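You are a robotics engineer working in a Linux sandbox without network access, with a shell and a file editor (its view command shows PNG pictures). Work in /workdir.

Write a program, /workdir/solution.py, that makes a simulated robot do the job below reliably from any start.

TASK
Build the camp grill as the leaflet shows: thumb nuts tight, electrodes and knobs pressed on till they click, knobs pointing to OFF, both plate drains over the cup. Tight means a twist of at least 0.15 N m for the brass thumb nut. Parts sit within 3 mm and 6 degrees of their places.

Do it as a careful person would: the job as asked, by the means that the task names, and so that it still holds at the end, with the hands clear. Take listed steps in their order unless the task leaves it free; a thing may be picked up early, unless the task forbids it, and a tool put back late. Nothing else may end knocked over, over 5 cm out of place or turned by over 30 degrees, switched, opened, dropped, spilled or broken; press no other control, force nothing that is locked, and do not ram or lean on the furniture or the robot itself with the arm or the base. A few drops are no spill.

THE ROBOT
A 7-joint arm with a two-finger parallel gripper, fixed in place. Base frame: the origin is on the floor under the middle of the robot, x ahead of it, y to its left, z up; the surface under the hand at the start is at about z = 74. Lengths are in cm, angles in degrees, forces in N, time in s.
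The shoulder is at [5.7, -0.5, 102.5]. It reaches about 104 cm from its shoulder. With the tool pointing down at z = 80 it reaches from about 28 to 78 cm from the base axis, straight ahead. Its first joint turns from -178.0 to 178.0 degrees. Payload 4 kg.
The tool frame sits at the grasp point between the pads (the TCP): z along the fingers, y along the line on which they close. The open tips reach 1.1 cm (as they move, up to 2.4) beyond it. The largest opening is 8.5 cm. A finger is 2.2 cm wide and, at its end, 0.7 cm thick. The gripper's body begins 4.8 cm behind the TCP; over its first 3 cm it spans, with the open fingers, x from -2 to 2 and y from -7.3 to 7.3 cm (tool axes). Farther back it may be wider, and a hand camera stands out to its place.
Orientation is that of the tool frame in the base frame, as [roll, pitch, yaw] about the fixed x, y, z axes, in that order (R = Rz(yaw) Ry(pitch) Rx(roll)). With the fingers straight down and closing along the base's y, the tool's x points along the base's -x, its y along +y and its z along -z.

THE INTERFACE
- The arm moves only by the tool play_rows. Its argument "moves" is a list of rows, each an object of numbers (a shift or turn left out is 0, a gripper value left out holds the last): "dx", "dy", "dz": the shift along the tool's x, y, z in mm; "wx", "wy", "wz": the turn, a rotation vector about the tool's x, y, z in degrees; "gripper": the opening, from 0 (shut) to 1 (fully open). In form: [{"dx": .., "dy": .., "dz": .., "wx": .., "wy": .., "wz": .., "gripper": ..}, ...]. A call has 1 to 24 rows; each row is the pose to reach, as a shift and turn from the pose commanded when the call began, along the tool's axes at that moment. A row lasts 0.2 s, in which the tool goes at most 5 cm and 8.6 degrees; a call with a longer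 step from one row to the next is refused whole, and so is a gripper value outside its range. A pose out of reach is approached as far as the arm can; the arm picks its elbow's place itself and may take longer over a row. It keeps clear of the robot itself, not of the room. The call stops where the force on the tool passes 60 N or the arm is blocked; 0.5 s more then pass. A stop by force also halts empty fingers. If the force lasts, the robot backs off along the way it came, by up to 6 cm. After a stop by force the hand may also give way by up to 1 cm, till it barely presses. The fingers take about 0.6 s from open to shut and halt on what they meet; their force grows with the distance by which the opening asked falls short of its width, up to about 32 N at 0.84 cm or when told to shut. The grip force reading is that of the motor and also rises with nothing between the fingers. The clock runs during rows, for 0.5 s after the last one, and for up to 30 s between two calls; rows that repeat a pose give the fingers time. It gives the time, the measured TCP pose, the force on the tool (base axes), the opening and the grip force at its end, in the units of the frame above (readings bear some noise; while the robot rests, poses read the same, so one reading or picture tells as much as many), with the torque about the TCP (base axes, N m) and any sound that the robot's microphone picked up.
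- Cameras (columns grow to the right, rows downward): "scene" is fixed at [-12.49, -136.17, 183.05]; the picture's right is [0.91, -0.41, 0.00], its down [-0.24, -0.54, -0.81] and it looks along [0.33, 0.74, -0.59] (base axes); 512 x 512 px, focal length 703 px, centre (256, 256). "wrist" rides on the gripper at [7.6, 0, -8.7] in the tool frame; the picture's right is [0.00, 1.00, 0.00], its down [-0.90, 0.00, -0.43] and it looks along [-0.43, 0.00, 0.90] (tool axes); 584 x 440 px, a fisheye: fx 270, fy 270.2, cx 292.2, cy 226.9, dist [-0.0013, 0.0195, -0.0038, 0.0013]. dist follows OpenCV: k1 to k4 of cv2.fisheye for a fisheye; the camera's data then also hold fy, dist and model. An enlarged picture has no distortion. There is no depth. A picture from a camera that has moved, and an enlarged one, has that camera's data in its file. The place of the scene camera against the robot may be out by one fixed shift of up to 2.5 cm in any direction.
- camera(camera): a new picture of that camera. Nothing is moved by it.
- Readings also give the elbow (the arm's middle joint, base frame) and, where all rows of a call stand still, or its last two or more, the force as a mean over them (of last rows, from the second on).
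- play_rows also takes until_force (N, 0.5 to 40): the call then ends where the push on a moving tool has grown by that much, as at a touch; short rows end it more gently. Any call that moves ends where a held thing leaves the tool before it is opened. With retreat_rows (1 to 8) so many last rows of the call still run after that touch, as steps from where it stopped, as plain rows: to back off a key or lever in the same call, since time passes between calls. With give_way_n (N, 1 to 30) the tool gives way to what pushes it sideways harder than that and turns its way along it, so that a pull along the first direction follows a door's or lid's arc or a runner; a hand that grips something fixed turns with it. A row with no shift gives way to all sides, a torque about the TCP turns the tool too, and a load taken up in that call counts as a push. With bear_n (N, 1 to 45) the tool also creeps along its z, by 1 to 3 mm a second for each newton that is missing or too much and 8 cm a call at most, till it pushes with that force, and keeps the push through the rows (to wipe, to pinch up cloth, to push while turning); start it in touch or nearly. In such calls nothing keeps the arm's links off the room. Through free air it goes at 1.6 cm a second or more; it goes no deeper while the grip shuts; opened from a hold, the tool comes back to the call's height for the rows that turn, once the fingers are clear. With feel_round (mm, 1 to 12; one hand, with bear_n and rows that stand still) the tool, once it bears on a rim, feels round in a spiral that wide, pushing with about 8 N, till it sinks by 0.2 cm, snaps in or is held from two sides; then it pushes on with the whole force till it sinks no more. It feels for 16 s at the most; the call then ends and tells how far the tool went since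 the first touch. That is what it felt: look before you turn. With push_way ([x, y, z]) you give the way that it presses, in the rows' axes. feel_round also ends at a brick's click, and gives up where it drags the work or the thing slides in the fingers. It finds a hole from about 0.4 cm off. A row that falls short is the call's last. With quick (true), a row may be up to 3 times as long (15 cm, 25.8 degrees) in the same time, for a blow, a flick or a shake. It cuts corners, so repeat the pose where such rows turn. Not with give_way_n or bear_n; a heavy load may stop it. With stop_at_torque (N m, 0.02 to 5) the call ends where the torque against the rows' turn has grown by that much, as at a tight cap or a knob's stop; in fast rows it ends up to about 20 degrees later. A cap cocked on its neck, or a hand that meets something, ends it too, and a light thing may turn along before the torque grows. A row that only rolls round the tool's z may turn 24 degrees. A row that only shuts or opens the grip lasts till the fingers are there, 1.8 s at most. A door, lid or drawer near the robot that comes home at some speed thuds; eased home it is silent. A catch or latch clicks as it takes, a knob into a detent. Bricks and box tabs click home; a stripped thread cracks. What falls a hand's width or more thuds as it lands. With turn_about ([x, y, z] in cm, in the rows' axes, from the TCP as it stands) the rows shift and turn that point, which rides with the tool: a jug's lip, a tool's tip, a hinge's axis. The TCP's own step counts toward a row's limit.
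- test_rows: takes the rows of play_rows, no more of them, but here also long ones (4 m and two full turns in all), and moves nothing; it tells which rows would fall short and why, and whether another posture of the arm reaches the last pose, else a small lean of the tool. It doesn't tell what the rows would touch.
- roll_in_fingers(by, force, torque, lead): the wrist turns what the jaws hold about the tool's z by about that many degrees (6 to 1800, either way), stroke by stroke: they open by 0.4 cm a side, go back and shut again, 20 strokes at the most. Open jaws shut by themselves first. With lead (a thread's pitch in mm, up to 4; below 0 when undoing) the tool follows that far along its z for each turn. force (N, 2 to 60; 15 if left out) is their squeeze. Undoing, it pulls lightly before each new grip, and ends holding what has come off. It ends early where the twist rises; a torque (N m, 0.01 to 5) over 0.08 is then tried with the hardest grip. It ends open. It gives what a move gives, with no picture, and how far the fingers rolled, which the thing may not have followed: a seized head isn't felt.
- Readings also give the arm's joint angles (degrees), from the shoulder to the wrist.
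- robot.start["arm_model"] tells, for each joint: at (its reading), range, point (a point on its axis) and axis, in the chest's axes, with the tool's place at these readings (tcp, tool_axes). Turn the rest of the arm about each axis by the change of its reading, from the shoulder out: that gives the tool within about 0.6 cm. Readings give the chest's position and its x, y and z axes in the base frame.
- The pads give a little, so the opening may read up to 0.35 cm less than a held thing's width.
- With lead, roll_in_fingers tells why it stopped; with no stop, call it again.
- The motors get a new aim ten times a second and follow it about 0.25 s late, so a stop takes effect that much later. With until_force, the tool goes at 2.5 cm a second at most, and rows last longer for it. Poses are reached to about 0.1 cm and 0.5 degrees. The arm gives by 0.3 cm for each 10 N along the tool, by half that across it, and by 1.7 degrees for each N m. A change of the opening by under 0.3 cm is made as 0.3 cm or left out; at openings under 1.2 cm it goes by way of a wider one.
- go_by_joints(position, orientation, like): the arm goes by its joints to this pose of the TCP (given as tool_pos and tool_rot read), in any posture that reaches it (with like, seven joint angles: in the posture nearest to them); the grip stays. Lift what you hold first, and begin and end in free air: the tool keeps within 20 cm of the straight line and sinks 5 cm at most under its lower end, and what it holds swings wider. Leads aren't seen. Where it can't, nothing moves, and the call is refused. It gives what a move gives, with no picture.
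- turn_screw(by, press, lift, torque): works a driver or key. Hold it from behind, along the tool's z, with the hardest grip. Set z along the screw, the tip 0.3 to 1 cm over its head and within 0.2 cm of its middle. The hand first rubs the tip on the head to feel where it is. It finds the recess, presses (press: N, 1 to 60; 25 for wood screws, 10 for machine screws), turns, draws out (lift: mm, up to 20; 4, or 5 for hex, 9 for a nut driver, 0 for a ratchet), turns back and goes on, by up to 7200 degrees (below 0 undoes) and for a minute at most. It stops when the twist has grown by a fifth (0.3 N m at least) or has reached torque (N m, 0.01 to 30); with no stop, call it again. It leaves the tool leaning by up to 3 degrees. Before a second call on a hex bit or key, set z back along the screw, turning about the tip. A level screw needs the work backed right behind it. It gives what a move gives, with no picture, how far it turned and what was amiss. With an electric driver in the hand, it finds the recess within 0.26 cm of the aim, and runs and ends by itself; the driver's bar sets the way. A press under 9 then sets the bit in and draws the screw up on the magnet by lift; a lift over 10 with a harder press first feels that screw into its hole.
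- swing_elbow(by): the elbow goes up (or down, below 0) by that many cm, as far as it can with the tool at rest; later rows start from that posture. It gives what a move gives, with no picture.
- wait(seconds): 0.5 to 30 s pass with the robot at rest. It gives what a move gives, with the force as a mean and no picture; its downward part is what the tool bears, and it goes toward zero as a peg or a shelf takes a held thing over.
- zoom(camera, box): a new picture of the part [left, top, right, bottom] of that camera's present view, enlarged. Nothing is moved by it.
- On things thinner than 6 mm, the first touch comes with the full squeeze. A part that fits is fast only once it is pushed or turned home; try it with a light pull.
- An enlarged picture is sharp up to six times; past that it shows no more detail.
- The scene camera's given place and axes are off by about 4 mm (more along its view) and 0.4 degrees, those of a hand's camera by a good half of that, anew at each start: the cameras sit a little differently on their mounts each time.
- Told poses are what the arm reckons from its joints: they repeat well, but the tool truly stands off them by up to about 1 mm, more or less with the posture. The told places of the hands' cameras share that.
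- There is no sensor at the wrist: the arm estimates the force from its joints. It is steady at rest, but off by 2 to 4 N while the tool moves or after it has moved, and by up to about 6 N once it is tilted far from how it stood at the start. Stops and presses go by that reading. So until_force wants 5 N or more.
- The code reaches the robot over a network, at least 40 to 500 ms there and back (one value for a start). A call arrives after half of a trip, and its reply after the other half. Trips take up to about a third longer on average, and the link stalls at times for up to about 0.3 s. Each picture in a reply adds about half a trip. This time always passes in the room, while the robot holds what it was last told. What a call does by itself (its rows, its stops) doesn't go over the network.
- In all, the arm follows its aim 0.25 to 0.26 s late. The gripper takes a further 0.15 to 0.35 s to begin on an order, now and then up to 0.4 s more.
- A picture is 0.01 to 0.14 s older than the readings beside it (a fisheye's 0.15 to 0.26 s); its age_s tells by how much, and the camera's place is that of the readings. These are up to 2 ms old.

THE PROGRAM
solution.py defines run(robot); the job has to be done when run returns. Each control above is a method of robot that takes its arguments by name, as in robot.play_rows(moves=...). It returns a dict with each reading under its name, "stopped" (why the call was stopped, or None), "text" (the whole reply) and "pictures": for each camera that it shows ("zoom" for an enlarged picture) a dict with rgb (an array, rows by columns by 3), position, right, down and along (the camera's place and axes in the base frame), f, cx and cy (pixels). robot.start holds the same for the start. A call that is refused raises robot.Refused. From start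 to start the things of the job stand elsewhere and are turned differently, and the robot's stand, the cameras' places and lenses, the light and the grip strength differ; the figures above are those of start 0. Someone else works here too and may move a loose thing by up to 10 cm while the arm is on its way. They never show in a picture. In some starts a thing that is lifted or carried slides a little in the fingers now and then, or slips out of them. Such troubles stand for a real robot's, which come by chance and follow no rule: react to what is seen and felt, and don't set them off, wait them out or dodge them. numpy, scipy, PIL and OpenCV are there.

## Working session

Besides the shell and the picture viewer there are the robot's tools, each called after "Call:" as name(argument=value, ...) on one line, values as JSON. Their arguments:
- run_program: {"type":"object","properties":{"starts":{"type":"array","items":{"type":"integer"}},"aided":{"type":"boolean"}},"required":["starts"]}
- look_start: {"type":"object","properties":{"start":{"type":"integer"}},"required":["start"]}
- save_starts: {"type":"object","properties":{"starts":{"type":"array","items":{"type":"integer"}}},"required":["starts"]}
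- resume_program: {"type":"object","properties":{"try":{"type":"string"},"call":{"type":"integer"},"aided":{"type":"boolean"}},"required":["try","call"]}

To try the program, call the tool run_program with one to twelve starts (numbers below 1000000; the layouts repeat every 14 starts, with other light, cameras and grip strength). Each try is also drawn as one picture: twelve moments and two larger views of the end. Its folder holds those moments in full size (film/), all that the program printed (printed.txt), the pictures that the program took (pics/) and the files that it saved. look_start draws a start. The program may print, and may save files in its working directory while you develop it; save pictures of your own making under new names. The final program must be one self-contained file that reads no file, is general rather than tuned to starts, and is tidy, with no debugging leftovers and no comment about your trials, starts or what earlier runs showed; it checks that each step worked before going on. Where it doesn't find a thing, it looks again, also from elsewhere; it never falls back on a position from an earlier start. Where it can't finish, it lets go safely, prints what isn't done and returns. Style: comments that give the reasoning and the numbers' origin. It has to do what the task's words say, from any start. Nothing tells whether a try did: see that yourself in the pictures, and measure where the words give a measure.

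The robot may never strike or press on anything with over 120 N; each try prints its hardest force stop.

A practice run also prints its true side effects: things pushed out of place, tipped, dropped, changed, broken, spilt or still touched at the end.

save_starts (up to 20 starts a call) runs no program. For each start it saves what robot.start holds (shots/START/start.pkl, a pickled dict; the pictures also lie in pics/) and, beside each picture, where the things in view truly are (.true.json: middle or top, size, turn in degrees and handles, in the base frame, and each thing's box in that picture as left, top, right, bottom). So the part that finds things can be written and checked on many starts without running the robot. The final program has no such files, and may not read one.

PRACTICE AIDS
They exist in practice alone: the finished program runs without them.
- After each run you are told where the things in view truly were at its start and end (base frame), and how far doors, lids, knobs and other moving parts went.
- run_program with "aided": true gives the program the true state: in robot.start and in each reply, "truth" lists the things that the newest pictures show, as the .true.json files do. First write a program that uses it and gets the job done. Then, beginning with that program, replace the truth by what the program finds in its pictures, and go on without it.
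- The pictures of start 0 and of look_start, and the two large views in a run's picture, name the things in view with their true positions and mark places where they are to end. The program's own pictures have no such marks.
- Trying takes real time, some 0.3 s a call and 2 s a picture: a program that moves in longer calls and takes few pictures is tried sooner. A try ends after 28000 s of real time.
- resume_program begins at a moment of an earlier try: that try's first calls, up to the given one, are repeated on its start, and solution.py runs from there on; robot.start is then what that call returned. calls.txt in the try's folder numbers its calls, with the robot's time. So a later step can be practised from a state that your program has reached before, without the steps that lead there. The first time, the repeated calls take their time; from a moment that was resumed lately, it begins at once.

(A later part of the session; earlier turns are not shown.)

```bash
cd /workdir && cat src/d_finder.py src/f_plans.py
```

```text
# ---------------------------------------------------------------- finding things by colour, in views laid flat

def ramp(x, low, high):
    return np.clip((x - low) / (high - low), 0, 1)


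def outline_of(picture, solids, T):
    """A mask of the pixels that these solids cover."""
    mask = np.zeros(picture.rgb.shape[:2], np.uint8)
    for solid in solids:
        ends = solid.corners[:, None], solid.corners[None]
        points = np.concatenate([(ends[0] + (ends[1] - ends[0]) * t).reshape(-1, 3) for t in (0.25, 0.5, 1)]) \
            if len(solid.corners) <= 12 else solid.corners
        cv2.fillConvexPoly(mask, cv2.convexHull(picture.pixel(apply(T, points)).clip(-3000, 3000).astype(np.int32)), 1)
    return mask


def covered_by(picture, shape, T, margin):
    """A mask of the pixels within a margin of those of a shape's solids that are wholly ahead of the camera."""
    ahead = [solid for solid in shape.solids if apply(inv(picture.pose) @ T, solid.corners)[:, 2].min() > 0.5]
    return cv2.dilate(outline_of(picture, ahead, T), np.ones((2 * margin + 1,) * 2)) > 0


def log_colours(picture):
    r, g, b = np.log(picture.rgb.astype(np.float32) + 3).transpose(2, 0, 1)
    return g, r - g, b - g


def wood_colour(pictures):
    """The table's colour: that of the lighter half of all warm pixels, as the floor is of a darker wood."""
    g, red, blue = np.concatenate([np.reshape(log_colours(p), (3, -1))[:, ::7] for p in pictures], axis=1)
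    warm = (red - blue > 0.45) & (blue < -0.25)
    warm &= g >= np.median(g[warm])
    return np.median([g[warm], red[warm], blue[warm]], axis=1)


def colours_of(picture, shown, wood):
    """Each pixel's share in a few colour classes, judged against the table's wood so that light and cast drop out.

    In logarithms against that wood, anything grey has 0.4 more blue and 0.2 less red than green,
    the box's paint 0.45 less red, brass 0.2 to 0.6 less blue, and the black plates 1.1 less of all.
    """
    g, red, blue = (a - float(b) for a, b in zip(log_colours(picture), wood))
    weight = (shown & (abs(red) < 0.08) & (abs(blue) < 0.1)) * np.exp(5 * g).clip(0, 1.5)
    near = [cv2.blur(cv2.blur(x, (81, 81)), (81, 81)) for x in (weight * g, weight)]
    light = g - near[0] / (near[1] + 0.02)
    detail = g - cv2.blur(g, (11, 11))
    neutral, brass, dim = ramp(blue, 0.13, 0.28), ramp(-blue, 0.07, 0.22) * ramp(-red, -0.3, -0.2), ramp(-light, 0.4, 0.75)
    green = ramp(-red, 0.28, 0.38) * ramp(-blue, -0.5, -0.4)
    return {'wood': (1 - neutral) * (1 - brass) * (1 - dim) * ramp(-red, -0.16, -0.08), 'brass': brass, 'green': green,
            'neutral': neutral * (1 - green), 'grey': neutral * (1 - green) * (1 - dim), 'dark': dim * ramp(blue, 0.05, 0.2) * (1 - green),
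            'white': neutral * ramp(light, -0.1, 0.12), 'red': ramp(red, 0.12, 0.35),
            'hole': ramp(-detail, 0.15, 0.5), 'shine': ramp(detail, 0.05, 0.3) * ramp(blue, 0.05, 0.2), 'brightness': g}


def coloured(pictures, wood):
    for picture in pictures:
        picture.colours = colours_of(picture, True, wood)
    return pictures


def patch(x0, x1, y0, y1, count=4):
    return np.array([(x, y) for x in np.linspace(x0, x1, count) for y in np.linspace(y0, y1, count)])


def frame(x, y0, y1):
    return np.array([p for p in patch(-x, x, y0, y1, 7) if abs(p[0]) == x or p[1] in (y0, y1)])


def ring(r, y=0.0):
    return circle(0, y, 0, r, 12)[:, :2]


def flanks(x, y0, y1):
    return np.array([(s * x, y) for s in (-1, 1) for y in np.linspace(y0, y1, 8)])


def rails(half, *ys):
    return np.array([(x, y) for x in np.linspace(-half, half, 12) for y in ys])


# How each thing looks from above: the height at which to lay the views flat, the step of the search (cm, degrees),
# and regions of its own frame with the colour that they show (~ for "anything but"). The first one holds the origin.
LOOKS = {
    'box': (5.0, 1.0, 6, [('neutral', patch(-13, 13, -4, 10)), ('green', patch(-14, -4, -11.5, -7)), ('green', patch(4, 14, -11.5, -7))]),
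    'leaflet': (0.3, 0.5, 3, [('grey', rails(20, 0.5)), ('grey', patch(-19, 19, 1, 9, 7)), ('~neutral', rails(20, -0.9))]),
    'plate': (2.0, 0.75, 6, [('dark', patch(-6.9, 6.9, -7.6, 8.8, 7)), ('~dark', frame(8.9, -9.6, 10.8))]),
    'tent': (1.4, 0.5, 10, [('neutral', patch(-2, 2, -4.3, 4.3)), ('dark', patch(-2, 2, -4.3, 4.3)), ('~neutral', frame(3.2, -5.7, 5.7))]),
    'knob': (2.7, 0.25, 10, [('neutral', patch(-1, 1, -1, 0.1)), ('red', patch(-0.1, 0.1, 0.55, 0.9, 2)), ('dark', patch(-0.2, 0.2, -1.3, 0, 3)),
                             ('grey', flanks(1.15, -0.5, 0.5))]),
    'burner': (1.7, 0.25, 4, [('neutral', patch(-0.3, 0.3, -5.5, 6.6, 9)), ('~neutral', flanks(1.8, -6, 6.5)), ('~neutral', patch(0, 0, 8, 8.5, 2))]),
    'cup': (3.5, 0.25, 10, [('neutral', patch(-2.4, 2.4, -1.5, 1.5)), ('~neutral', frame(3.6, -2.7, 2.7)), ('shine', frame(2.66, -1.76, 1.76))]),
    'full rack': (8.55, 0.25, 2, [('shine', rails(4.3, 0)), ('shine', rails(4.3, RACK_PITCH)), ('shine', rails(7.2, -RACK_PITCH)),
                               ('~shine', rails(4.3, -4.4, -2.6, -0.9, 0.9, 2.6, 4.4)), ('~shine', flanks(7, 0, 0))]),
    'back guard': (8.55, 0.25, 2, [('shine', rails(7.2, 0)), ('~shine', rails(7.2, -0.9, 0.9))]),
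    'side guard': (8.55, 0.25, 3, [('shine', rails(4.3, 0)), ('~shine', rails(4.3, -0.9, 0.9)), ('~shine', flanks(7, -0.1, 0.1))]),
    'block': (1.8, 0.25, 5, [('wood', patch(-1.2, 1.2, -1.2, 1.2)), ('hole', ring(0.12) + (BLOCK_HOLE_X, 0)), ('hole', ring(0.12) - (BLOCK_HOLE_X, 0)),
                             ('wood', frame(3.5, -1.3, 1.3))]),
    'nut': (1.7, 0.25, 360, [('brass', ring(0.7)), ('~brass', ring(2.2)), ('~neutral', ring(0.8))]),
    'electrode': (0.9, 0.25, 15, [('white', patch(-0.3, 0.3, 0.25, 1.5)), ('~neutral', flanks(1.3, -1, 2)), ('neutral', patch(0, 0, -0.8, -0.2, 3)),
                                  ('~white', ring(2.6, 0.5))]),
}
CELL = 0.25


class Overview:
    """Wrist pictures of a stretch of the table, from which things are picked out one by one."""

    def __init__(self, pictures, low, high, level, wood):
        self.pictures, self.low, self.level = pictures, np.array(low[:2], float), level
        self.size = np.ceil(np.subtract(high[:2], low[:2])).astype(int)
        self.shown = []
        for picture in pictures:
            rows, columns = np.indices(picture.rgb.shape[:2])
            # A fisheye picture is black beyond about 64 degrees from its axis.
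            shown = np.hypot(columns - picture.centre[0], rows - picture.centre[1]) < (9 if picture.dist is None else 1.08) * picture.focal[0]
            for shape, T, _ in picture.blockers:
                shown &= ~covered_by(picture, shape, T, 3)
            self.shown.append(shown)
            picture.colours = colours_of(picture, shown, wood)
        self.area = np.ones(self.size * round(1 / CELL), bool)

    def remove(self, thing):
        """Blanks a thing that is accounted for, so that no other is found in its place."""
        for picture, shown in zip(self.pictures, self.shown):
            picture.blockers.append((thing.shape, thing.pose, 0))
            covered = cv2.findNonZero(outline_of(picture, thing.shape.solids, thing.pose))
            if covered is not None:
                shown &= cv2.dilate(cv2.fillConvexPoly(np.zeros(shown.shape, np.uint8), cv2.convexHull(covered), 1), np.ones((5, 5))) == 0

    def flat(self, names, height):
        """Maps (x by y) of these colours at a height over the table; near and steep views count most."""
        x, y = np.meshgrid(*(a + 0.5 + np.arange(n) for a, n in zip(self.low, self.size)), indexing='ij')
        points = np.stack([x, y, np.full(x.shape, self.level + height)], -1)
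        maps, total = {name: 0 for name in names}, 1e-4
        for picture, shown in zip(self.pictures, self.shown):
            pixels, weight = (cv2.resize(a.astype(np.float32), self.area.shape[::-1]) for a in
                              (picture.pixel(points), (40 / np.linalg.norm(points - picture.eye, axis=-1)) ** 8))
            weight = weight * picture.inside(pixels, 2) * (sample(shown.astype(np.uint8), pixels) > 0)
            total = total + weight
            maps = {name: maps[name] + weight * sample(picture.colours[name], pixels) for name in names}
        return {name: (maps[name] / total * self.area).astype(np.float32) for name in names}

    def table(self):
        """The corners of the rectangle round the large, light, even stretches of wood."""
        maps = self.flat(['wood', 'brightness'], 0)
        step = cv2.morphologyEx(cv2.blur(maps['brightness'], (3, 3)), cv2.MORPH_GRADIENT, np.ones((5, 5)))
        wood = cv2.morphologyEx(((maps['wood'] > 0.6) & (step < 0.15)).astype(np.uint8), cv2.MORPH_OPEN, np.ones((9, 9)))
        _, labels, stats, _ = cv2.connectedComponentsWithStats(wood)
        large = 1 + np.flatnonzero(stats[1:, cv2.CC_STAT_AREA] > 0.1 * stats[1:, cv2.CC_STAT_AREA].max())
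        bright = np.array([np.percentile(maps['brightness'][labels == i], 80) for i in large])
        large = large[bright > bright.max() - 0.3]
        corners = cv2.boxPoints(cv2.minAreaRect(cv2.findNonZero(np.isin(labels, large).astype(np.uint8))))
        return self.low + CELL * corners[:, ::-1]

    def keep_to(self, corners):
        cells = np.rint((corners - self.low) / CELL)[:, ::-1].astype(np.int32)
        self.area = cv2.fillConvexPoly(np.zeros(self.area.shape, np.uint8), cells, 1) > 0

    def bare_places(self):
        """Points 2 cm apart that are surely on the table, and for each whether it is plain wood for 3 cm round."""
        maps = self.flat(['wood', 'brightness'], 0)
        step = cv2.morphologyEx(cv2.blur(maps['brightness'], (3, 3)), cv2.MORPH_GRADIENT, np.ones((5, 5)))
        plain = cv2.erode(((maps['wood'] > 0.7) & (step < 0.11)).astype(np.uint8), np.ones((25, 25)))
        inside = cv2.fillConvexPoly(0 * plain, cv2.convexHull(cv2.findNonZero(plain)), 1)[::8, ::8] > 0
        return lifted(self.low + 8 * CELL * np.argwhere(inside), self.level), plain[::8, ::8][inside] > 0

    def candidates(self, look, most):
        """The best places for a look, as (score, pose on the table)."""
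        height, step, turn, regions = LOOKS[look]
        maps = self.flat({name.lstrip('~') for name, _ in regions}, height)
        stride = round(step / CELL)
        seeds = cv2.blur(maps[regions[0][0]], (5, 5))[::stride, ::stride]
        if look == 'block':
            seeds = seeds * cv2.dilate(maps['hole'], np.ones((19, 19)))
        places = np.argwhere(seeds > 0.25 * seeds.max() + 0.01) * stride
        if not len(places):
            return []
        yaws = np.arange(0, 360, turn)
        scores = np.ones((len(places), len(yaws)), np.float32)
        for name, points in regions:
            offsets = np.array([points @ rot(EZ, yaw)[:2, :2].T for yaw in yaws]) / CELL
            live = np.nonzero(scores > 0.3 * scores.max())
            mean = np.concatenate([sample(maps[name.lstrip('~')], (places[i, None] + offsets[j])[..., ::-1]).mean(1) for i, j in
                                   zip(*(np.array_split(k, 1 + len(k) // 30000) for k in live))])
            kept = scores[live] * (1 - mean if name[0] == '~' else mean)
            scores[:] = 0
            scores[live] = kept
            if not kept.any():
                return []
        best, found = scores.max(1), []
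        while len(found) < most and best.max() > 0:
            i = best.argmax()
            found.append((float(best[i]), flat_pose(*(self.low + CELL * (places[i] + 0.5)), self.level, yaws[scores[i].argmax()])))
            apart = (places - places[i]) * CELL @ found[-1][1][:2, :2]
            best[(np.abs(apart) < np.abs(regions[0][1]).max(0) + 1.8).all(1)] = 0
        return found


# ---------------------------------------------------------------- from a likely place to a thing with a pose

class Thing:
    def __init__(self, kind, T):
        self.kind, self.shape, self.pose = kind, SHAPES[kind], T
        self.placed = False
        self.fallen = False  # it may lie any way
        self.mishaps = 0

    @property
    def middle(self):
        return apply(self.pose, self.shape.middle)

    @property
    def corners(self):
        return apply(self.pose, self.shape.corners)

    def freedom(self, shift, turn):
        """How it may be off while it rests: burners also slope and roll a little; guards lean 3 degrees, and slide in their slots."""
        own = {'burner': [(0, 0, 0.06, 0, 0, 0), (0, 0, 0, 2, 0, 0), (0, 0, 0, 0, 4, 0)],
               'guard': [(0, -0.21, 0, 3, 0, 0), (0.6, 0, 0, 0, 0, 0)]}.get(self.kind.split()[-1], np.zeros((0, 6)))
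        return np.r_[on_table(shift, turn), in_axes(self.pose, own)]


def in_axes(T, twists):
    return (np.reshape(twists, (-1, 2, 3)) @ T[:3, :3].T).reshape(-1, 6)


LYING = pose(rot(EX, -90), (0, 0, 0.65))  # an electrode on its side, pin along y
HALF_TURNS = [flat_pose(0, 0, 0, yaw) for yaw in (0, 180)]
IN_RACK = [('rack', np.eye(4))] + [(kind, flat_pose(0, i * RACK_PITCH, RACK_FLOOR))
                                   for i, kind in ((-1, 'back guard'), (0, 'side guard'), (1, 'side guard'))]

# What a look may turn out to be: kinds with their poses in the look's frame.
READINGS = {
    'plate': [(kind, flat_pose(0, 0.6, 0, yaw) @ flat_pose(0, -0.6, 0)) for kind in ('flat plate', 'ribbed plate') for yaw in (0, 90, 180, 270)],
    'full rack': [('full rack', turn) for turn in HALF_TURNS],
    'back guard': [('back guard', flat_pose(0, 0, RACK_FLOOR))],
    'side guard': [('side guard', flat_pose(0, 0, RACK_FLOOR))],
    'burner': [('burner', flat_pose(0, 0.3, 0) @ turn @ rest) for turn in HALF_TURNS for rest in (flat_pose(0, 0, 0.9), pose(rot(EX, 4), (0, 0, 1.5)))],
    'nut': [('nut', flat_pose(0, 0, 0, yaw)) for yaw in (0, 30)],
    'electrode': [('electrode', flat_pose(0, 0.9, 0) @ turn @ flat_pose(0, -0.9, 0) @ LYING) for turn in HALF_TURNS],
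}
# How far a look's place and turn may be off (cm, degrees): long things slide along their look.
VAGUE = {'box': (0.8, 3), 'leaflet': (1.5, 2), 'plate': (0.6, 3), 'burner': (0.7, 2), 'full rack': (0.7, 2), 'nut': (0.3, 12),
         'knob': (0.3, 12), 'electrode': (0.3, 10)}
OUTLINE = {'plate': lambda p: (np.abs(p[:, 2] - 1.3) > 0.25) | (np.abs(p[:, 0]) > 6.2) | (p[:, 1] < -7)}  # all but the faint ribs


def lifted(points, z):
    return np.c_[points, np.full(len(points), z)]


# Small spots that tell a thing's front from its back, and the plates apart: drain lip, brass ring, pointer, shank.
SIGNS = {
    'flat plate': [('dark', lifted(patch(5.3, 6.7, -9.2, -8.7), 1.12))],
    'ribbed plate': [('dark', lifted(patch(-6.7, -5.3, -9.2, -8.7), 1.12))],
    'burner': [('~neutral', lifted(patch(-0.2, 0.2, -6.8, -6.45), 0.92)), ('neutral', lifted(flanks(0.7, 4.4, 6.4), 0.22))],
    'knob': [('red', lifted(patch(-0.08, 0.08, 0.55, 0.95), 2.77))],
    'electrode': [('neutral', lifted(patch(-0.1, 0.1, -0.34, -0.34), -0.6)), ('neutral', lifted(patch(-0.1, 0.1, -0.34, -0.34), -0.9)),
                  ('~neutral', lifted(flanks(0.35, -0.1, -0.1), 2.5))],
}


def signs_shown(thing, pictures, signs=SIGNS):
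    """A factor from 0.2 to 1 for each of the thing's signs; a sign that no picture shows counts half."""
    factor = 1.0
    for name, spots in signs.get(thing.kind, ()):
        seen, points = [0.5], apply(thing.pose, spots)
        for picture in pictures:
            pixels = picture.pixel(points)
            free = picture.inside(pixels) & ~picture.blocked(points) & ~thing.shape.hides(spots, apply(inv(thing.pose), picture.eye))
            seen += list(sample(picture.colours[name.lstrip('~')], pixels[None])[0][free])
        factor *= 0.2 + 0.8 * (1 - np.mean(seen) if name[0] == '~' else np.mean(seen))
    if 'plate' in thing.kind:
        # The ribs are faint: from afar a fifth of their edges show, against a thirtieth by chance on the flat plate.
        ribs = ramp(support([Edges(SHAPES['ribbed plate'], thing.pose, p, 0, 900, lambda q: ~OUTLINE['plate'](q)) for p in pictures[:3]]), 0.04, 0.13)
        factor *= 0.3 + 0.7 * (ribs if thing.kind == 'ribbed plate' else 1 - ribs)
    return factor


def best_views(pictures, thing, most):
    middle = thing.middle[None]
    views = [p for p in pictures if p.inside(p.pixel(middle), 8)[0] and not p.blocked(middle)[0]]
    return sorted(views, key=lambda p: np.linalg.norm(p.eye - middle))[:most]


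def recognise(overview, look, count):
    """The best `count` things with this look, by their colours and by how their edges fit, each with its score."""
    found = []
    for colour, T in overview.candidates(look, count + 2):
        if len(found) >= count and colour < 0.5 * found[count - 1][2]:
            break
        tried = []
        for kind, rest in READINGS.get(look, [(look, np.eye(4))]):
            thing = Thing(kind, T @ rest)
            views = best_views(overview.pictures, thing, 4)
            thing.pose, shown = fit(thing.shape, thing.pose, views[:3], thing.freedom(*VAGUE.get(look, (0.4, 5))), keep=OUTLINE.get(look))
            tried.append((shown * signs_shown(thing, views), thing))
        shown, thing = max(tried, key=lambda x: x[0])
        found.append((shown * np.sqrt(colour), thing, colour))
    chosen = []
    for score, thing, _ in sorted(found, key=lambda x: -x[0]):
        if all(np.linalg.norm((thing.middle - other.middle)[:2]) > 1.5 for _, other in chosen):
            chosen.append((score, thing))
    return chosen[:count]


# ---------------------------------------------------------------- grasps, and the moves that take a thing to its place

class Grasp:
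    """A tool pose in a thing's frame, on a part of it that is `width` across. `cost` ranks it among the others."""

    def __init__(self, point, camera_heading, lean, width, lowest, cost=0.0, rest=np.eye(4), final=True, roll=0.0, slack=0.9):
        # A lean turns the tool about the closing line, above 0 with the camera up. The pads' lowest corner comes down
        # to `lowest`, and the stretch of the pads that lies at the point's height is centred on the point.
        R = hand_down(camera_heading) @ rot(EY, lean)
        end, ahead = tip(width), towards(camera_heading)
        outline = np.array([(-1.1, 0, end - PAD_LENGTH), (-1.1, 0, end), (1.1, 0, end), (1.1, 0, end - PAD_LENGTH)]) @ R.T
        outline = np.linspace(outline, np.roll(outline, -1, axis=0), 80).reshape(-1, 3)
        lift = lowest - outline[:, 2].min()
        along = outline[np.abs(outline[:, 2] + lift - point[2]) < 0.03] @ ahead
        place = np.array([point[0], point[1], lift]) - (along.min() + along.max()) / 2 * ahead
        self.pose = inv(rest) @ turned(pose(R, place), rot(ahead, roll), np.array(point))
        self.width, self.final, self.roll = width, final, abs(roll)
        self.gap = width + slack  # the opening on the way in and out
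        self.cost = cost + abs(lean) / 10 + abs(roll) / 3


def plate_grasps(s):
    """A side wall is pinched down to the plate's floor, abreast of its weight. The inner one is free only for the first plate."""
    walls = [((-s * 7.4, 0.6, 1.9), 90, 0), ((s * 7.4, 0.6, 1.9), 90, 6)] + [((0, 9.35, 1.9), 0, 10)] * (s > 0)  # ribs run up to the back wall
    return [Grasp(point, way + turn, lean, 0.35, 1.1, cost + abs(lean) / 10)
            for point, way, cost in walls for turn in (0, 180) for lean in (0, 10, -10, 20, 30)]


def guard_grasps():
    return [Grasp((-lean / 15, 0, 7.0), 0, lean, 0.3, 6.0, abs(lean) / 30, slack=1.9) for lean in (0, 15, -15, 30, 40)]


# Grasps that are not `final` cannot set the part into the grill; they serve to fetch it from afar or to turn it.
GRASPS = {
    'burner': [Grasp((0, y, 0), way, lean, 1.8, lowest, cost + (y < -1) * 2 + (way < 0) * 2, roll=roll) for y in (-0.9, -3) for way in (90, -90)
               for lean in (0, -12, 12, -25, 25) for roll, lowest, cost in ((0, -0.65, 0), (0, -0.4, 1), (-6, -0.4, 1), (6, -0.4, 1))],
    'nut': [Grasp((0, 0, 1.5), 0, 0, 2.15, 0.95)] + [Grasp((0, 0, 1.3), 0, lean, 2.15, 0.3, final=False) for lean in (-15, 15, 30, 42, 54)],
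    # Lying, the electrode is taken from over its pin, so that the hand is still above it once it stands.
    'electrode': [Grasp((0, y, 0.65), -90 * np.sign(lean), lean, 1.3, 0.12, cost - abs(lean) / 10, LYING)
                  for lean, y, cost in ((-40, 1.2, 1), (-35, 1.25, 1.5), (50, 1.05, 1), (57, 1.05, 1.5))] +
                 [Grasp((0, 0.85, 0.65), way, lean, 1.3, 0.15, 0, LYING, False) for way in (90, -90) for lean in (0, -15, 15, 30, 42)] +
                 [Grasp((0, 0, 1.0), 0, lean, 1.3, 0.3) for lean in (0, 12, 24)] +
                 [Grasp((0, 0.85, 0.65), way, 0, 1.3, 0.35, 0, LYING, False, roll) for way in (90, -90) for roll in (-10, 10)],
    'tent': [Grasp((0, y, 0.7), 90, lean, 4.82, lowest, abs(y) / 2 + cost, slack=slack) for y in (0, -1.6, 1.6) for lean in (0, -12, 15, 30)
             for lowest, slack, cost in ((0.15, 1.0, 0), (0.4, 0.6, 4))],
    'knob': [Grasp((0, -0.1, 2.3), way, lean, 1.14, 1.78, final=abs(lean) < 20) for way in (90, -90) for lean in (0, 15, 30)] +
            [Grasp((0, 0, 0.6), way, lean, 3.82, 0.15, 2, final=False) for way in range(0, 360, 45) for lean in (0, 20, 35, 48)],
    'cup': [Grasp((0, 0, 3.0), 90, lean, 5.6, 2.3) for lean in (0, 12)] +
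           [Grasp((0, 0, 2.5), way, lean, width, 1.5, 1, final=False) for way, width in ((90, 5.6), (0, 3.8)) for lean in (0, 20, 35, 48)],
    'flat plate': plate_grasps(1), 'ribbed plate': plate_grasps(-1),
    'back guard': guard_grasps(), 'side guard': guard_grasps(),
    # One of the rack's outer cheeks, with the pads' tips stopping short of the guard behind it.
    'rack': [Grasp((x, y, 1.4), 90, lean, 1.6, 0.15) for x in (-4, 4) for lean, y in ((30, -5.15), (42, -5.3))],
}
# How many turns about its own z leave a thing the same.
TWINS = {'nut': 6, 'electrode': 24, 'tent': 2, 'cup': 2, 'back guard': 2, 'side guard': 2, 'rack': 2}
HOVER = 7.0
RUN_UP = 4.0  # the fingers come at a fallen part along their own length, from this far

# One pick and place. `base` is the box or the wooden block where the part ends up in one of them, and None on the table.
Move = collections.namedtuple('Move', 'grasp start end base')


def backed(tool):
    return shifted(tool, -RUN_UP * tool[:3, 2])


def effort(model, relief, tool, opening):
    """What it costs to have the hand at a pose, for being near things or near the joints' limits; infinite where it cannot be."""
    ease = min(model.ease(tool), model.ease(shifted(tool, HOVER * EZ)))
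    room = relief.room(tool, opening) if ease > 0 else None
    return np.inf if room is None else 4 * (0.8 - room) + max(0, 25 - ease) / 6 + abs(model.polar(tool)[5]) / 300


def holds(model, relief, kind, place, final=False, fallen=False):
    """For each grasp that works on a thing at this place: its cost there, and the twin of the pose that goes with it."""
    count, found = TWINS.get(kind, 1), {}
    # A guard has 4 degrees of play in its rack and its clips; leaning it by 3 lets the arm reach 2 cm further.
    place, leans = (upright(place), (0, -3, 3)) if kind in GUARDS and angle(place[:3, 2], EZ) < 8 else (place, (0,))
    twins = [(place @ pose(rot(EZ, 360 * k / count) @ rot(EX, lean)), abs(lean)) for k in range(count) for lean in leans]
    for index, grasp in enumerate(GRASPS[kind]):
        for T, extra in twins if grasp.final or not final else ():
            tool = T @ grasp.pose
            roll = abs(angle(tool[:3, 1], EZ) - 90)
            if tool[2, 2] < 0.1 and relief.room(backed(tool), grasp.gap) is not None if fallen else roll < grasp.roll + 7.5 and tool[2, 2] < -0.5:
                cost = grasp.cost / 2 + extra + effort(model, relief, tool, grasp.gap) + fallen * roll / 15
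                if cost < found.get(index, (np.inf,))[0]:
                    found[index] = cost, T
    return found


def bare_spots(world, model, relief, thing):
    """Four places in easy reach with room for the fingers, preferably where the table was seen to be free of unlisted things."""
    reach, spots = np.linalg.norm((world.bare - model.column)[:, :2], axis=1), []
    disc = np.concatenate([circle(0, 0, 0.1, r) for r in np.arange(0, min(thing.shape.radius, 3.5) + 3, 1.5)])
    for spot in world.bare[np.argsort(np.abs(reach - 56) + 0.15 * np.linalg.norm(world.bare - thing.middle, axis=1) + 10 * ~world.plain)]:
        if len(spots) < 4 and all(np.linalg.norm(spot - other) > 9 for other in spots) and relief.above(spot + disc, 1.6) > 0:
            spots.append(spot)
    return spots


def fits_in(relief, kind, T, margin=0.8):
    return relief.above(apply(T, thing_cloud(kind)), margin) > -0.2


def resting_places(world, model, relief, thing):
    """Where a thing may be set down on its way, to be taken afresh: on the table, or an electrode in the block."""
    rest = LYING if thing.kind == 'electrode' else flat_pose(0, 0, -thing.shape.corners[:, 2].min())
    spots = [] if thing.kind in GUARDS else bare_spots(world, model, relief, thing)
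    places = [flat_pose(*spot, heading(spot - model.column) + yaw) @ rest for spot in spots for yaw in range(0, 360, 45)]
    # Slanting pads reach a little below the electrode's shoulder, so it is left to sink the last bit by itself.
    holes = [(stand.pose @ flat_pose(x, 0, BLOCK_TOP + 0.5), stand) for stand in world.all('block') for x in (-BLOCK_HOLE_X, BLOCK_HOLE_X)]
    return [(T, None) for T in places if fits_in(relief, thing.kind, T, 1.6)] + \
        [(T, stand) for T, stand in holes if thing.kind == 'electrode' and relief.above(T[None, :3, 3], 0.4) > 0]


def plan(world, model, thing, goal):
    """The cheapest chain of moves that brings a thing to its goal, as (cost, moves); each move costs 6 by itself."""
    relief = world.relief(thing)
    here, there = holds(model, relief, thing.kind, thing.pose, fallen=thing.fallen), holds(model, relief, thing.kind, goal, True)

    def joined(so_far, taken, set_down, base):
        cost, i = min(((taken[i][0] + set_down[i][0] + 6, i) for i in taken if i in set_down), default=(np.inf, None))
        return so_far[0] + cost, [] if i is None else so_far[1] + [Move(GRASPS[thing.kind][i], taken[i][1], set_down[i][1], base)]

    def cheapest(chains):
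        return min(chains, key=lambda chain: chain[0])

    best = joined((0, []), here, there, world.box)
    if best[0] > 13 and here and there:
        stops = [(holds(model, relief, thing.kind, T), base) for T, base in resting_places(world, model, relief, thing)]
        once = [joined((0, []), here, *stop) for stop in stops]
        twice = [cheapest(joined(chain, before[0], *stop) for chain, before in zip(once, stops)) for stop in stops]
        best = cheapest([best] + [joined(chain, stop[0], there, world.box) for chain, stop in zip(once + twice, stops * 2)])
    return best if np.isfinite(best[0]) else (np.inf, [])


def pair_up(world, model, places):
    """Pairs the loose parts of a step with its open places, as (cost, part, index of the place); 99 stands for no way."""
    loose = world.loose(dict(places))
    costs = {(thing, i): min(99, plan(world, model, thing, world.box.pose @ T)[0])
             for thing in loose for i, (kind, T) in enumerate(places) if thing.kind == kind}
    pairings = [[(costs.get((thing, i), 999), thing, i) for i, thing in enumerate(order)] for order in itertools.permutations(loose, len(places))]
    return sorted(min(pairings, key=lambda pairs: sum(pair[0] for pair in pairs)), key=lambda pair: pair[0])


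def nearer_place(world, model, rack, guards):
    """The shortest clear slide of the rack after which the hand reaches all of its guards, as a move."""
    relief = world.relief(rack, *guards)
    here = holds(model, relief, 'rack', rack.pose)
    points = np.concatenate([apply(thing.pose, thing_cloud(thing.kind)) for thing in [rack] + guards]) + 0.1 * EZ
    home = heading(model.column - rack.middle)
    slides = itertools.product(range(6, 27, 2), range(-75, 76, 15), range(-45, 46, 15))
    for far, way, turn in sorted(slides, key=lambda x: x[0] + abs(x[2]) / 4 + abs(x[1]) / 50):
        T = shifted(turned(rack.pose, rot(EZ, turn), rack.middle), far * towards(home + way))
        if all(any(model.ease(shifted(T @ inv(rack.pose) @ upright(guard.pose) @ half @ grasp.pose, HOVER * EZ)) > 0
                   for grasp in GRASPS[guard.kind][:3] for half in HALF_TURNS) for guard in guards[::-1]) and \
                all(relief.above(apply(between(rack.pose, T, t) @ inv(rack.pose), points), 1.6) > 0 for t in np.linspace(0.3, 1, 8)):
            there = holds(model, relief, 'rack', T)
            for i in sorted(here, key=lambda i: here[i][0]):
                if i in there:
                    return Move(GRASPS['rack'][i], here[i][1], T @ inv(rack.pose) @ here[i][1], None)
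    raise Trouble('the rack cannot be brought into reach')


# The leaflet's steps 2 to 9: the parts of each, with their poses in the box's frame.
STEPS = {
    'burners on their studs': [('burner', flat_pose(s * BURNER_X, STUD_Y - TAB_HOLE_Y, BURNER_Z)) for s in (-1, 1)],
    'thumb nuts tight': [('nut', flat_pose(s * BURNER_X, STUD_Y, BURNER_Z + 0.2)) for s in (-1, 1)],
    'electrodes clicked in': [('electrode', flat_pose(s * SOCKET_X, SOCKET_Y, SOCKET_TOP)) for s in (-1, 1)],
    'heat tents on their saddles': [('tent', flat_pose(s * BURNER_X, 0.11, SADDLE_TOP)) for s in (-1, 1)],
    'knobs clicked on at OFF': [('knob', flat_pose(s * STEM_X, STEM_Y, DECK_TOP + 0.53)) for s in (-1, 1)],
    'drip cup in its recess': [('cup', flat_pose(0, RECESS_Y, RECESS_FLOOR))],
    'plates draining over the cup': [(kind, flat_pose(s * 7.7, 2.08, RIM_TOP - 0.8)) for kind, s in (('flat plate', -1), ('ribbed plate', 1))],
    'wind guards in their clips': [('back guard', flat_pose(0, BACK_SLOT_Y, CLIP_FLOOR))] +
                                  [('side guard', flat_pose(s * SIDE_SLOT_X, SIDE_SLOT_Y, CLIP_FLOOR, 90)) for s in (-1, 1)],
}
```

```bash
cd /workdir && cat src/g_search.py src/h_fallen.py
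```

```text
# ---------------------------------------------------------------- finding a fallen part, however it lies

def sphere(count):
    """Evenly spread directions, a golden angle apart."""
    z, turn = 1 - (2 * np.arange(count) + 1) / count, 2.39996 * np.arange(count)
    return np.c_[np.sqrt(1 - z * z) * np.cos(turn), np.sqrt(1 - z * z) * np.sin(turn), z]


def lattice(step, *halves):
    return step * np.array(list(itertools.product(*(np.arange(-round(half / step), round(half / step) + 1) for half in halves))))


ASPECTS, SLANTS, SAMPLES = sphere(300), 12, 48
CHANCE = 0.25  # the share of a wrong outline that happens to lie on edges
# Only its ports tell a burner's top from its underside.
PORT_SPOTS = np.array([apply(T, 0.02 * EZ) for T in PORTS])
CLOSE_SIGNS = {**SIGNS, 'burner': [('hole', PORT_SPOTS), ('~hole', PORT_SPOTS * (1, 1, -1))], 'electrode': []}


@functools.lru_cache(16)
def aspects(kind):
    """For each of the ASPECTS: some points on the edges that show from there, their tangents, and the edges' whole length."""
    shape, samples, lengths = SHAPES[kind], [], []
    for direction in ASPECTS:
        eye = shape.middle + direction * (14 + shape.radius)
        index = shape.facing(eye)
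        index = index[~shape.hides(shape.points[index], eye)]
        length = np.cumsum(shape.weights[index] * np.linalg.norm(np.cross(shape.tangents[index], direction), axis=1))
        samples.append(index[np.searchsorted(length, (np.arange(SAMPLES) + 0.5) / SAMPLES * length[-1])])
        lengths.append(length[-1] * shape.spacing)
    return (shape.points - shape.middle).astype(np.float32)[samples], shape.tangents.astype(np.float32)[samples], np.float32(lengths)


class Traces:
    """The edges of an enlarged picture that no known thing explains, with the distance to the nearest one of each slant."""

    def __init__(self, picture, world, kind):
        self.picture, self.kind = picture, kind
        gx, gy = picture.slopes
        rows, columns = np.indices(gx.shape[:2])
        # Grain and shadows are put down: an edge counts in full only next to the part's own colour.
        own = cv2.dilate(cv2.blur(picture.colours['brass' if kind == 'nut' else 'neutral'], (3, 3)), np.ones((7, 7)))
        weight = 20 * np.maximum(own, 0.4 * (kind != 'nut'))[..., None]
        self.found = cv2.Canny((gx * weight).astype(np.int16), (gy * weight).astype(np.int16), 20 * 1.6, 20 * 3.2, L2gradient=True) > 0
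        self.found &= world.on_table(picture.on_level(np.stack([columns, rows], -1), world.level), 4)
        for shape, T, _ in picture.blockers[:1] + [(thing.shape, thing.pose, 0) for thing in world.all('leaflet')]:
            self.found &= ~covered_by(picture, shape, T, 5)
        self.slant = SLANTS * (0.5 + np.arctan2(2 * (gx * gy).sum(2), (gx * gx - gy * gy).sum(2)) / (2 * np.pi))
        for thing in world.things:
            picture.blockers[1:] = [(other.shape, other.pose, -0.02) for other in world.things if other is not thing]
            self.found &= ~self.along(Edges(thing.shape, thing.pose, picture, 0, 9999), thing.shape.spacing, 0.2)
        picture.blockers[1:] = [(other.shape, other.pose, 0.03) for other in world.things]
        self.distance = np.array([cv2.distanceTransform((~self.found | (np.abs(wrap(self.slant - k, SLANTS)) > 1.3)).astype(np.uint8),
                                                        cv2.DIST_L2, 3) for k in range(SLANTS)])
        self.distance[:, [0, -1]] = self.distance[:, :, [0, -1]] = 999

    def along(self, edges, spacing, width, chosen=True):
        """A mask of the pixels that lie on a band along one of the chosen model edges and share its slant."""
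        bands, tangents = np.zeros((SLANTS, *self.slant.shape), np.uint8), edges.across[:, ::-1] * (-1, 1)
        ends = np.rint(edges.pixels[:, None] + 0.6 * spacing * edges.scale * np.stack([tangents, -tangents], 1)).astype(np.int32)
        slants = SLANTS * np.arctan2(tangents[:, 1], tangents[:, 0]) / np.pi
        for k, band in enumerate(bands):
            cv2.polylines(band, ends[chosen & (np.abs(wrap(slants - k, SLANTS)) < 2)], False, 1, int(2.5 + width * edges.scale))
        return np.take_along_axis(bands, np.rint(self.slant).astype(int)[None] % SLANTS, 0)[0] > 0

    def scale(self, points):
        return self.picture.focal[0] / apply(inv(self.picture.pose), points)[..., 2].clip(3)

    def amount(self, points, radius):
        """The length of the edges within a radius of each point."""
        total, scales = cv2.integral(self.found.astype(np.uint8)), self.scale(points)
        (x0, y0), (x1, y1) = ((self.picture.pixel(points) + s * scales[:, None] * radius).clip(0, self.found.shape[::-1]).astype(int).T
                              for s in (-1, 1))
        return (total[y1, x1] - total[y0, x1] - total[y1, x0] + total[y0, x0]) / scales

    def outlines(self, turns, middles):
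        """For many poses at once: the slants, rows and columns of points on the part's edges, and the length of those."""
        (points, tangents, lengths), picture = aspects(self.kind), self.picture
        axes = picture.pose[:3, :3]
        aspect = (((picture.eye - middles)[..., None, :] @ turns)[:, 0] @ ASPECTS.T).argmax(1)
        to_camera = np.float32(turns.transpose(0, 2, 1) @ axes)
        q, t = points[aspect] @ to_camera + np.float32((middles - picture.eye) @ axes)[..., None, :], tangents[aspect] @ to_camera
        u, v = (q[..., i] / q[..., 2].clip(1) for i in (0, 1))
        slants = np.rint(SLANTS / np.pi * np.arctan2(t[..., 1] - v * t[..., 2], t[..., 0] - u * t[..., 2])).astype(int) % SLANTS
        return slants, picture.centre[1] + picture.focal[1] * v, picture.centre[0] + picture.focal[0] * u, lengths[aspect]

    def match(self, turns, middles, blur):
        slants, *places, lengths = self.outlines(turns, middles)
        rows, columns = ((place + 0.5).clip(0, size - 1).astype(int) for place, size in zip(places, self.found.shape))
        return (np.maximum(0, 1 - self.distance[slants, rows, columns] / (1.5 + blur * self.scale(middles[:, None]))).mean(1) - CHANCE) * lengths

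    def match_round(self, turns, anchor, shifts, step):
        """The same for each turn at each of some shifts from an anchor; these are small enough to only slide the outline about."""
        cell = step * self.scale(anchor)
        moves = np.rint((self.picture.pixel(anchor + shifts) - self.picture.pixel(anchor)) / cell).astype(int).clip(-15, 15)
        half = np.abs(moves).max()
        rows, columns = (np.arange(0, size - 0.5, cell).round().astype(int) for size in self.found.shape)
        maps = (5.4 * (1 - self.distance[:, rows][:, :, columns] / (1.5 + 1.3 * cell))).clip(0).astype(np.uint8)  # 48 fives fit a byte
        windows = np.lib.stride_tricks.sliding_window_view(np.pad(maps, [(0, 0)] + [(2 * half + 1,) * 2] * 2), (2 * half + 1,) * 2, (1, 2))
        slants, *places, lengths = self.outlines(turns, anchor)
        rows, columns = ((place / cell + half + 1.5).clip(0, size - 1).astype(int) for place, size in zip(places, windows.shape[1:]))
        total = windows[slants, rows, columns].sum(1, dtype=np.uint8)[:, moves[:, 1] + half, moves[:, 0] + half]
        return (total / np.float32(5 * SAMPLES) - CHANCE) * lengths[:, None]

    def evidence(self, T):
        """The edges that the part explains in this pose, less a share of those that it lacks, against the usual length of its edges."""
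        shape = SHAPES[self.kind]
        edges = Edges(shape, T, self.picture, 0, 9999)
        explained = (self.found & self.along(edges, shape.spacing, 0.06, edges.support() > 0.35)).sum() / edges.scale
        return (explained - 0.3 * shape.spacing * edges.weights @ (1 - edges.support())) / aspects(self.kind)[2].mean()


def anchors(traces, relief, radius, spacing, middle, span):
    """The points of a lattice, on or just over the relief, round which the pictures show most unexplained edges."""
    points = np.array([(*(middle[:2] + xy), relief.level + z) for xy in lattice(spacing, span, span)
                       for z in np.arange(0.3 + 0.35 * spacing, 12, 0.7 * spacing)])
    disc = np.concatenate([circle(0, 0, 0, share * (radius + 0.35 * spacing), 12) for share in (0, 0.5, 1)])
    points = points[[relief.above(point + disc, 1.6) < min(radius, 6) + 0.35 * spacing for point in points]]
    amount = np.mean([np.sqrt(np.minimum(trace.amount(points, radius + 0.3 * spacing) / radius, 12)) for trace in traces], axis=0)
    best = np.argsort(-amount)[:60]
    return points[best[amount[best] > 1]]


def distinct(scores, turns, middles, radius, apart, most):
    """The best few of many poses that differ from each other."""
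    spots = middles[:, None] + turns.transpose(0, 2, 1)[:, 1:] * radius * [[0.4], [0.7]]
    free, chosen = np.ones(len(scores), bool), []
    while free.any() and len(chosen) < most:
        chosen.append(np.flatnonzero(free)[scores[free].argmax()])
        free &= np.linalg.norm(spots - spots[chosen[-1]], axis=2).max(1) > apart
    return turns[chosen], middles[chosen]


def search(kind, pictures, world, middle, span, expected=None):
    """Things of a kind within `span` of a point, as (evidence, thing), the best first; an expected pose wins a close call.

    Turns 15 degrees apart are tried on a lattice about as coarse; the best are jiggled uphill with ever less blur, and then fitted.
    """
    shape, rng = SHAPES[kind], np.random.default_rng(0)
    traces = [Traces(picture, world, kind) for picture in coloured(pictures, world.wood)]
    step = min(0.14 * shape.radius, 1.0)
    spacing = min(11 * step, 7)
    shifts = lattice(step, spacing / 2, spacing / 2, 0.35 * spacing)
    turns = np.array([align(EZ, up) @ rot(EZ, spin) for up in sphere(170) for spin in np.arange(0, 360 / TWINS.get(kind, 1), 15)])
    alike = np.reshape([thing.middle for thing in world.things if thing.kind.split()[-1] == kind.split()[-1]], (-1, 1, 3))

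    def unlisted(points):
        return (np.linalg.norm(points - alike, axis=-1) > 1.3).all(0)

    tried = []
    for anchor in anchors(traces, world.relief(), shape.radius, spacing, middle, span):
        scores = sum(trace.match_round(turns, anchor, shifts, step) for trace in traces)
        best = np.argsort(-scores.max(1))[:150]
        tried.append((scores[best].max(1), turns[best], anchor + shifts[scores[best].argmax(1)]))
    if not tried:
        return []
    scores, turns, middles = (np.concatenate(x) for x in zip(*tried))
    for size, count in ((1, 300), (0.6, 150), (0.35, 60), (0.2, 30), (0.1, 15)):
        turns, middles = distinct(np.where(unlisted(middles), scores, -99), turns, middles, shape.radius, 1.5 * step, count)
        for _ in range(4):
            jiggle = size * rng.normal(size=(len(turns), 20, 6)) * np.linspace(0, 1, 20)[:, None]
            turns = Rotation.from_rotvec(9 * jiggle[..., 3:].reshape(-1, 3), degrees=True).as_matrix() @ np.repeat(turns, 20, 0)
            middles = (middles[:, None] + 0.6 * step * jiggle[..., :3]).reshape(-1, 3)
            scores = sum(trace.match(turns, middles, 1.3 * step * size) for trace in traces)
            best = scores.reshape(-1, 20).argmax(1) + np.arange(0, len(turns), 20)
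            scores, turns, middles = scores[best], turns[best], middles[best]

    def weighed(R, place):
        thing = Thing(kind, fit(shape, pose(R, place - R @ shape.middle), pictures, np.diag([0.3 * step] * 3 + [3] * 3))[0])
        signs = signs_shown(thing, pictures, CLOSE_SIGNS) / 0.6 ** len(CLOSE_SIGNS.get(kind, ()))  # hidden signs count as 1
        return np.mean([trace.evidence(thing.pose) for trace in traces]) * np.sqrt(signs), thing

    found = [weighed(*guess) for guess in zip(*distinct(scores, turns, middles, shape.radius, 2 * step, 7))]
    # Most parts look much the same after a half turn about one of their axes.
    best = max(found, key=lambda x: x[0])[1]
    found += [weighed(best.pose[:3, :3] @ rot(axis, 180), best.middle) for axis in np.eye(3)]
    if expected is not None:
        evidence, thing = weighed(expected[:3, :3], apply(expected, shape.middle))
        found.append((1.15 * evidence, thing))
    return sorted((x for x in found if unlisted(x[1].middle).all()), key=lambda x: -x[0])


# ---------------------------------------------------------------- setting a fallen part right

def across(point, width, axis=EZ, step=10):
    """Pinches on a round part, all about its axis."""
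    return [(point, rot(axis, turn) @ EX, width, 0) for turn in range(0, 180, step)]


# Where a part can be pinched, however it lies: the middle between the pads, the closing line, the width, and a cost.
PINCHES = {
    'nut': across((0, 0, 1.35), 2.27, step=30) + [((0, 0, 1.0), EZ, 2.0, 1)],
    'knob': across((0, 0, 0.5), 3.82) + [((0, 0, 2.25), EX, 1.14, 1), ((0, 0, 1.375), EZ, 2.75, 1)],
    'electrode': across((0, 0, 0.85), 1.3) + [((0, 0, 0.35), EZ, 3.3, 3)],
    'burner': [(*pinch[:3], abs(y + 0.9) / 2) for y in (-0.9, -3.5, 1.8, -6) for pinch in across((0, y, 0), 1.8, EY)],
    'tent': [pinch for y in (0, -2, 2, -3.8, 3.8) for pinch in [((0, y, 0.6), EX, 4.82, abs(y) / 2)] +
             [((s * 2.31, y, 0.4), EX, 0.2, 3 + abs(y) / 2) for s in (-1, 1)] + [((s * 1.2, y, 1.51), (s * 0.41, 0, 0.91), 0.2, 3) for s in (-1, 1)]],
    'cup': [((0, 0, z), axis, width, abs(z - 1.8)) for z in (1.8, 2.6, 1.0) for axis, width in ((EX, 5.6), (EY, 3.8))] +
           [(s * half * axis + 2.8 * EZ, axis, 0.28, 2) for s in (-1, 1) for axis, half in ((EX, 2.66), (EY, 1.76))],
    **{kind: [((x, 0, 4), EZ, 8.0, abs(x)) for x in (0, -1.5, 1.5, -3, 3)] for kind in GUARDS},
}
# The ways in which a part can rest: one of its axes and that axis's angle from upright; by how many degrees it may be off when it is
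# let go; and how many more moves it then takes till it lies as it came. The hand turns a part by little over a quarter turn in one move.
RESTS = {
    'nut': [(EZ, 0, 10, 0), (EZ, 90, 15, 1), (EZ, 180, 20, 2)],
    'knob': [(EZ, 0, 35, 0), (EZ, 135, 15, 1.2), (EZ, 90, 8, 1), (EZ, 180, 8, 2)],
    'electrode': [(EZ, 90, 25, 0)],
    'burner': [(EZ, 0, 12, 0), (EY, 0, 1.5, 1), (EY, 90, 10, 2)],
    'tent': [(EZ, 0, 25, 0), (EY, 0, 2.5, 1), (-EY, 0, 2.5, 1), (EZ, 157, 35, 2)],
    'cup': [(EZ, 0, 15, 0), (EZ, 180, 15, 2)] + [(s * axis, 0, 15, 1) for s in (-1, 1) for axis in (EX, EY)],
}
ATTITUDES = np.array([rot(EX, roll) @ hand_down(0) @ rot(EY, lean) for roll in np.arange(-30, 31, 1.5) for lean in np.arange(-45, 61, 1.5)])
MOVE_COST = 20


class Pinch:
    """A grasp made to measure for a part as it lies."""

    def __init__(self, T, width, slack):
        self.pose, self.width, self.gap = T, width, round(min(width + slack, FULL_OPENING), 1)


def steadied(thing):
    """A small part's tilt is seen only to some 6 degrees; so one that is that near to a way of resting is taken to rest so."""
    T = thing.pose
    for axis, tilt, _, _ in RESTS[thing.kind] if thing.shape.radius < 4 else ():
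        own = T[:3, :3] @ axis
        if 0 < abs(angle(own, EZ) - tilt) < 8:
            T = turned(T, rot(np.cross(own, EZ), angle(own, EZ) - tilt), thing.middle)
    # An electrode is round, so any side of it may be taken for its top.
    return T @ flat_pose(0, 0, 0, heading(T[2]) + 90) if thing.kind == 'electrode' else T


def pinches(relief, thing, in_reach):
    """Each way to take a part as it lies, as (cost, pinch), with the pads as far onto it as there is room for."""
    # Rubber pads still hold a round part when they stop an eighth of its width short of its middle.
    fits = sorted(itertools.product((0.9, 0.6, 0.3, 0.1, -0.12), (0, -0.5, 0.5), (0.9, 0.5)), key=lambda x: 2 * abs(x[1]) - 3 * x[0] - 3 * x[2])

    def clear(pinch):
        tool, points = thing.pose @ pinch.pose, np.r_[finger_cloud(pinch.gap), WRIST_CLOUD]
        return relief.above(apply(tool, finger_cloud(round(pinch.width, 1))), 0.0) > 0.03 and \
            all(relief.room(T, pinch.gap) is not None for T in (tool, backed(tool))) and \
            all(thing.shape.gap(apply(pinch.pose, points - back * EZ)).min() > 0.12 for back in np.linspace(0, RUN_UP, 4))

    for (point, axis, width, extra), side in itertools.product(PINCHES.get(thing.kind, ()), (-1, 1)):
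        y = side * thing.pose[:3, :3] @ unit(axis)
        down = unit(y[2] * y - EZ)
        for z in [rot(y, lean) @ down for lean in np.arange(-45, 61, 7.5)] if abs(y[2]) < 0.7 else ():
            R = np.c_[np.cross(y, z), y, z]
            for depth, aside, slack in fits if in_reach(pose(R, thing.middle - tip(width) * z)) else ():
                depth *= min(width, 4) if depth < 0 else 1
                pinch = Pinch(inv(thing.pose) @ pose(R, apply(thing.pose, point) + R @ (aside, 0, depth - tip(width))), width, slack)
                if (depth > 0 or 1 < width < 5) and clear(pinch):
                    yield extra + 2 * abs(aside) + 3 * (1.8 - depth - slack) + 20 * max(0, -depth) + 6 * abs(y[2]) + angle(z, -EZ) / 30, pinch
                    break


@functools.lru_cache(16)
def hand_depths(opening):
    """How far the hand needs room under the TCP in each of the ATTITUDES."""
    return np.maximum(0.1 - (finger_cloud(opening) @ ATTITUDES[:, 2].T).min(0), 2.1 - (WRIST_CLOUD @ ATTITUDES[:, 2].T).min(0))


def best_rest(thing, pinch):
    """How a part that is held so is best set down: the cost, and its pose over the origin. It may have to fall the last 1 cm."""
    ups = ATTITUDES[:, 2] @ pinch.pose[:3, :3].T
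    depths = -((thing.shape.corners - pinch.pose[:3, 3]) @ ups.T).min(0)
    fall = (hand_depths(pinch.gap) - depths).clip(0)
    costs = np.full(len(ups), np.inf)
    for axis, tilt, play, moves in RESTS[thing.kind]:
        off = np.abs(np.degrees(np.arccos((ups @ axis).clip(-1, 1))) - tilt) / play
        costs = np.minimum(costs, np.where((off < 1) & (fall < 1), MOVE_COST * moves + 4 * off + 4 * fall + 3 * (1 + ATTITUDES[:, 2, 2]), np.inf))
    i = costs.argmin()
    T = pose(ATTITUDES[i], (depths[i] + fall[i]) * EZ) @ inv(pinch.pose)
    return costs[i], shifted(T, -apply(T, thing.shape.middle) * (1, 1, 0))


def ledges(world, model, relief, guard):
    """A guard is fitted by its faces. For that, one that lies flat is laid over a corner of the plates, with its top edge jutting out."""
    found = []
    for side, (y, inward), slant in itertools.product((-1, 1), ((-6.0, 1), (11.4, -1)), (0, 20, 40)):
        T = world.box.pose @ flat_pose(side * 14.2, y + 1.1 * inward, RIM_TOP + 2.05, -side * (90 + inward * slant)) @ pose(rot(EX, -90), -4 * EY)
        taken = holds(model, relief, guard.kind, T, fallen=True)
        if 0 in taken and fits_in(relief, guard.kind, T, 0.4):
            found += [(taken[0][0], T @ half) for half in HALF_TURNS]
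    return found


def righting(world, model, thing):
    """A move that gets a fallen part out of where it is and nearer to lying as it came, in a list that is empty if there is none."""
    relief, rng = world.relief(thing), np.random.default_rng(thing.mishaps)
    # After a mishap the costs are shuffled a little, so that the same pinch is not tried over and over.
    taken = sorted(((cost + effort(model, relief, thing.pose @ pinch.pose, pinch.gap) + 2 * thing.mishaps * rng.random(), pinch)
                    for cost, pinch in pinches(relief, thing, lambda tool: model.ease(tool) > 0)), key=lambda x: x[0])
    if thing.kind in GUARDS:
        options = [(cost + more, pinch, [T]) for more, T in ledges(world, model, relief, thing) for cost, pinch in taken[:12]]
    else:
        spots = [flat_pose(*spot, yaw) for spot in bare_spots(world, model, relief, thing) for yaw in range(0, 360, 30)]
        options = [(cost + more, pinch, [spot @ T for spot in spots]) for cost, pinch in taken for more, T in [best_rest(thing, pinch)]]
    best = np.inf, None, []
    for cost, pinch, ends in sorted(options, key=lambda x: x[0]):
        if cost < best[0] - 1:
            ends = [(effort(model, relief, T @ pinch.pose, pinch.gap), T) for T in ends
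                    if T[2, :3] @ pinch.pose[:3, 2] < -0.45 and fits_in(relief, thing.kind, T, 0.4)]
            best = min([best] + [(cost + more, pinch, ends) for more, _ in ends], key=lambda x: x[0])
    _, pinch, ends = best
    if not ends:
        return []
    # It is set down facing such that the hand can also take it for the move after that.
    later, empty = Thing(thing.kind, ends[0][1]), Relief([], world.level)
    nexts = [] if thing.kind in GUARDS or best_rest(thing, pinch)[0] < MOVE_COST else \
        sorted(((cost + best_rest(later, other)[0], other) for cost, other in pinches(empty, later, lambda tool: True)), key=lambda x: x[0])[:60]
    end = min(ends, key=lambda end: end[0] + min([99] + [cost + effort(model, relief, end[1] @ other.pose, other.gap) for cost, other in nexts]))[1]
    return [Move(pinch, thing.pose, end, None)]


def shove(world, model, thing):
    """For a part that the hand cannot get round: where to press on it with shut fingertips, and the stroke that draws it into the open."""
    relief, whole, rng = world.relief(thing), world.relief(), np.random.default_rng(thing.mishaps)
    points, tips = apply(thing.pose, thing_cloud(thing.kind)), finger_cloud(0.0)
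    bearing, presses = heading(thing.middle - model.column), []
    for point, turn, lean in itertools.product(thing.middle + lattice(0.2 * thing.shape.radius, *[0.6 * thing.shape.radius] * 2, 0),
                                               range(-150, 151, 30), (0, 20, 40)):
        R = rot(EZ, bearing) @ rot(EY, -lean) @ hand_down(turn)
        T = pose(R, point - tip(0) * R[:, 2])
        T = shifted(T, -whole.above(apply(T, tips), 0.0) * EZ)
        if relief.above(apply(T, tips), 0.4) > 0.1 and thing.shape.gap(apply(inv(thing.pose) @ T, tips[tips[:, 2] > 1.5])).min() < 0.3:
            presses.append((np.linalg.norm(point - thing.middle) / thing.shape.radius * 8 + lean / 10 + effort(model, relief, T, 0.0), T))
    presses, strokes = [T for cost, T in sorted(presses, key=lambda x: x[0]) if np.isfinite(cost)], []
    sunk = min(0, relief.above(points, 0.0)) - 0.3
    for far, way in itertools.product((2.5, 5, 8, 12), rng.permutation(12) * 30):
        stages = np.outer(np.arange(0.5, far + 0.1, 0.5), towards(way))
        if world.on_table(thing.middle + stages[-1], -4) and all(relief.above(points + by, 0.0) > sunk for by in stages):
            strokes += itertools.islice(((T, stages[-1]) for T in presses[:40]
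                                         if all(np.isfinite(effort(model, relief, shifted(T, by), 0.0)) for by in stages[::-2])), 1)

    def opens_up(by):
        later = Thing(thing.kind, shifted(thing.pose, 0.7 * by))  # it lags behind the fingers
        return any(pinches(relief, later, lambda tool: model.ease(tool) > 0)) or holds(model, relief, thing.kind, later.pose, fallen=True)

    if not strokes:
        raise Trouble(f'the hand cannot get at the {thing.kind}')
    return next((stroke for stroke in strokes if opens_up(stroke[1])), strokes[-1])
```

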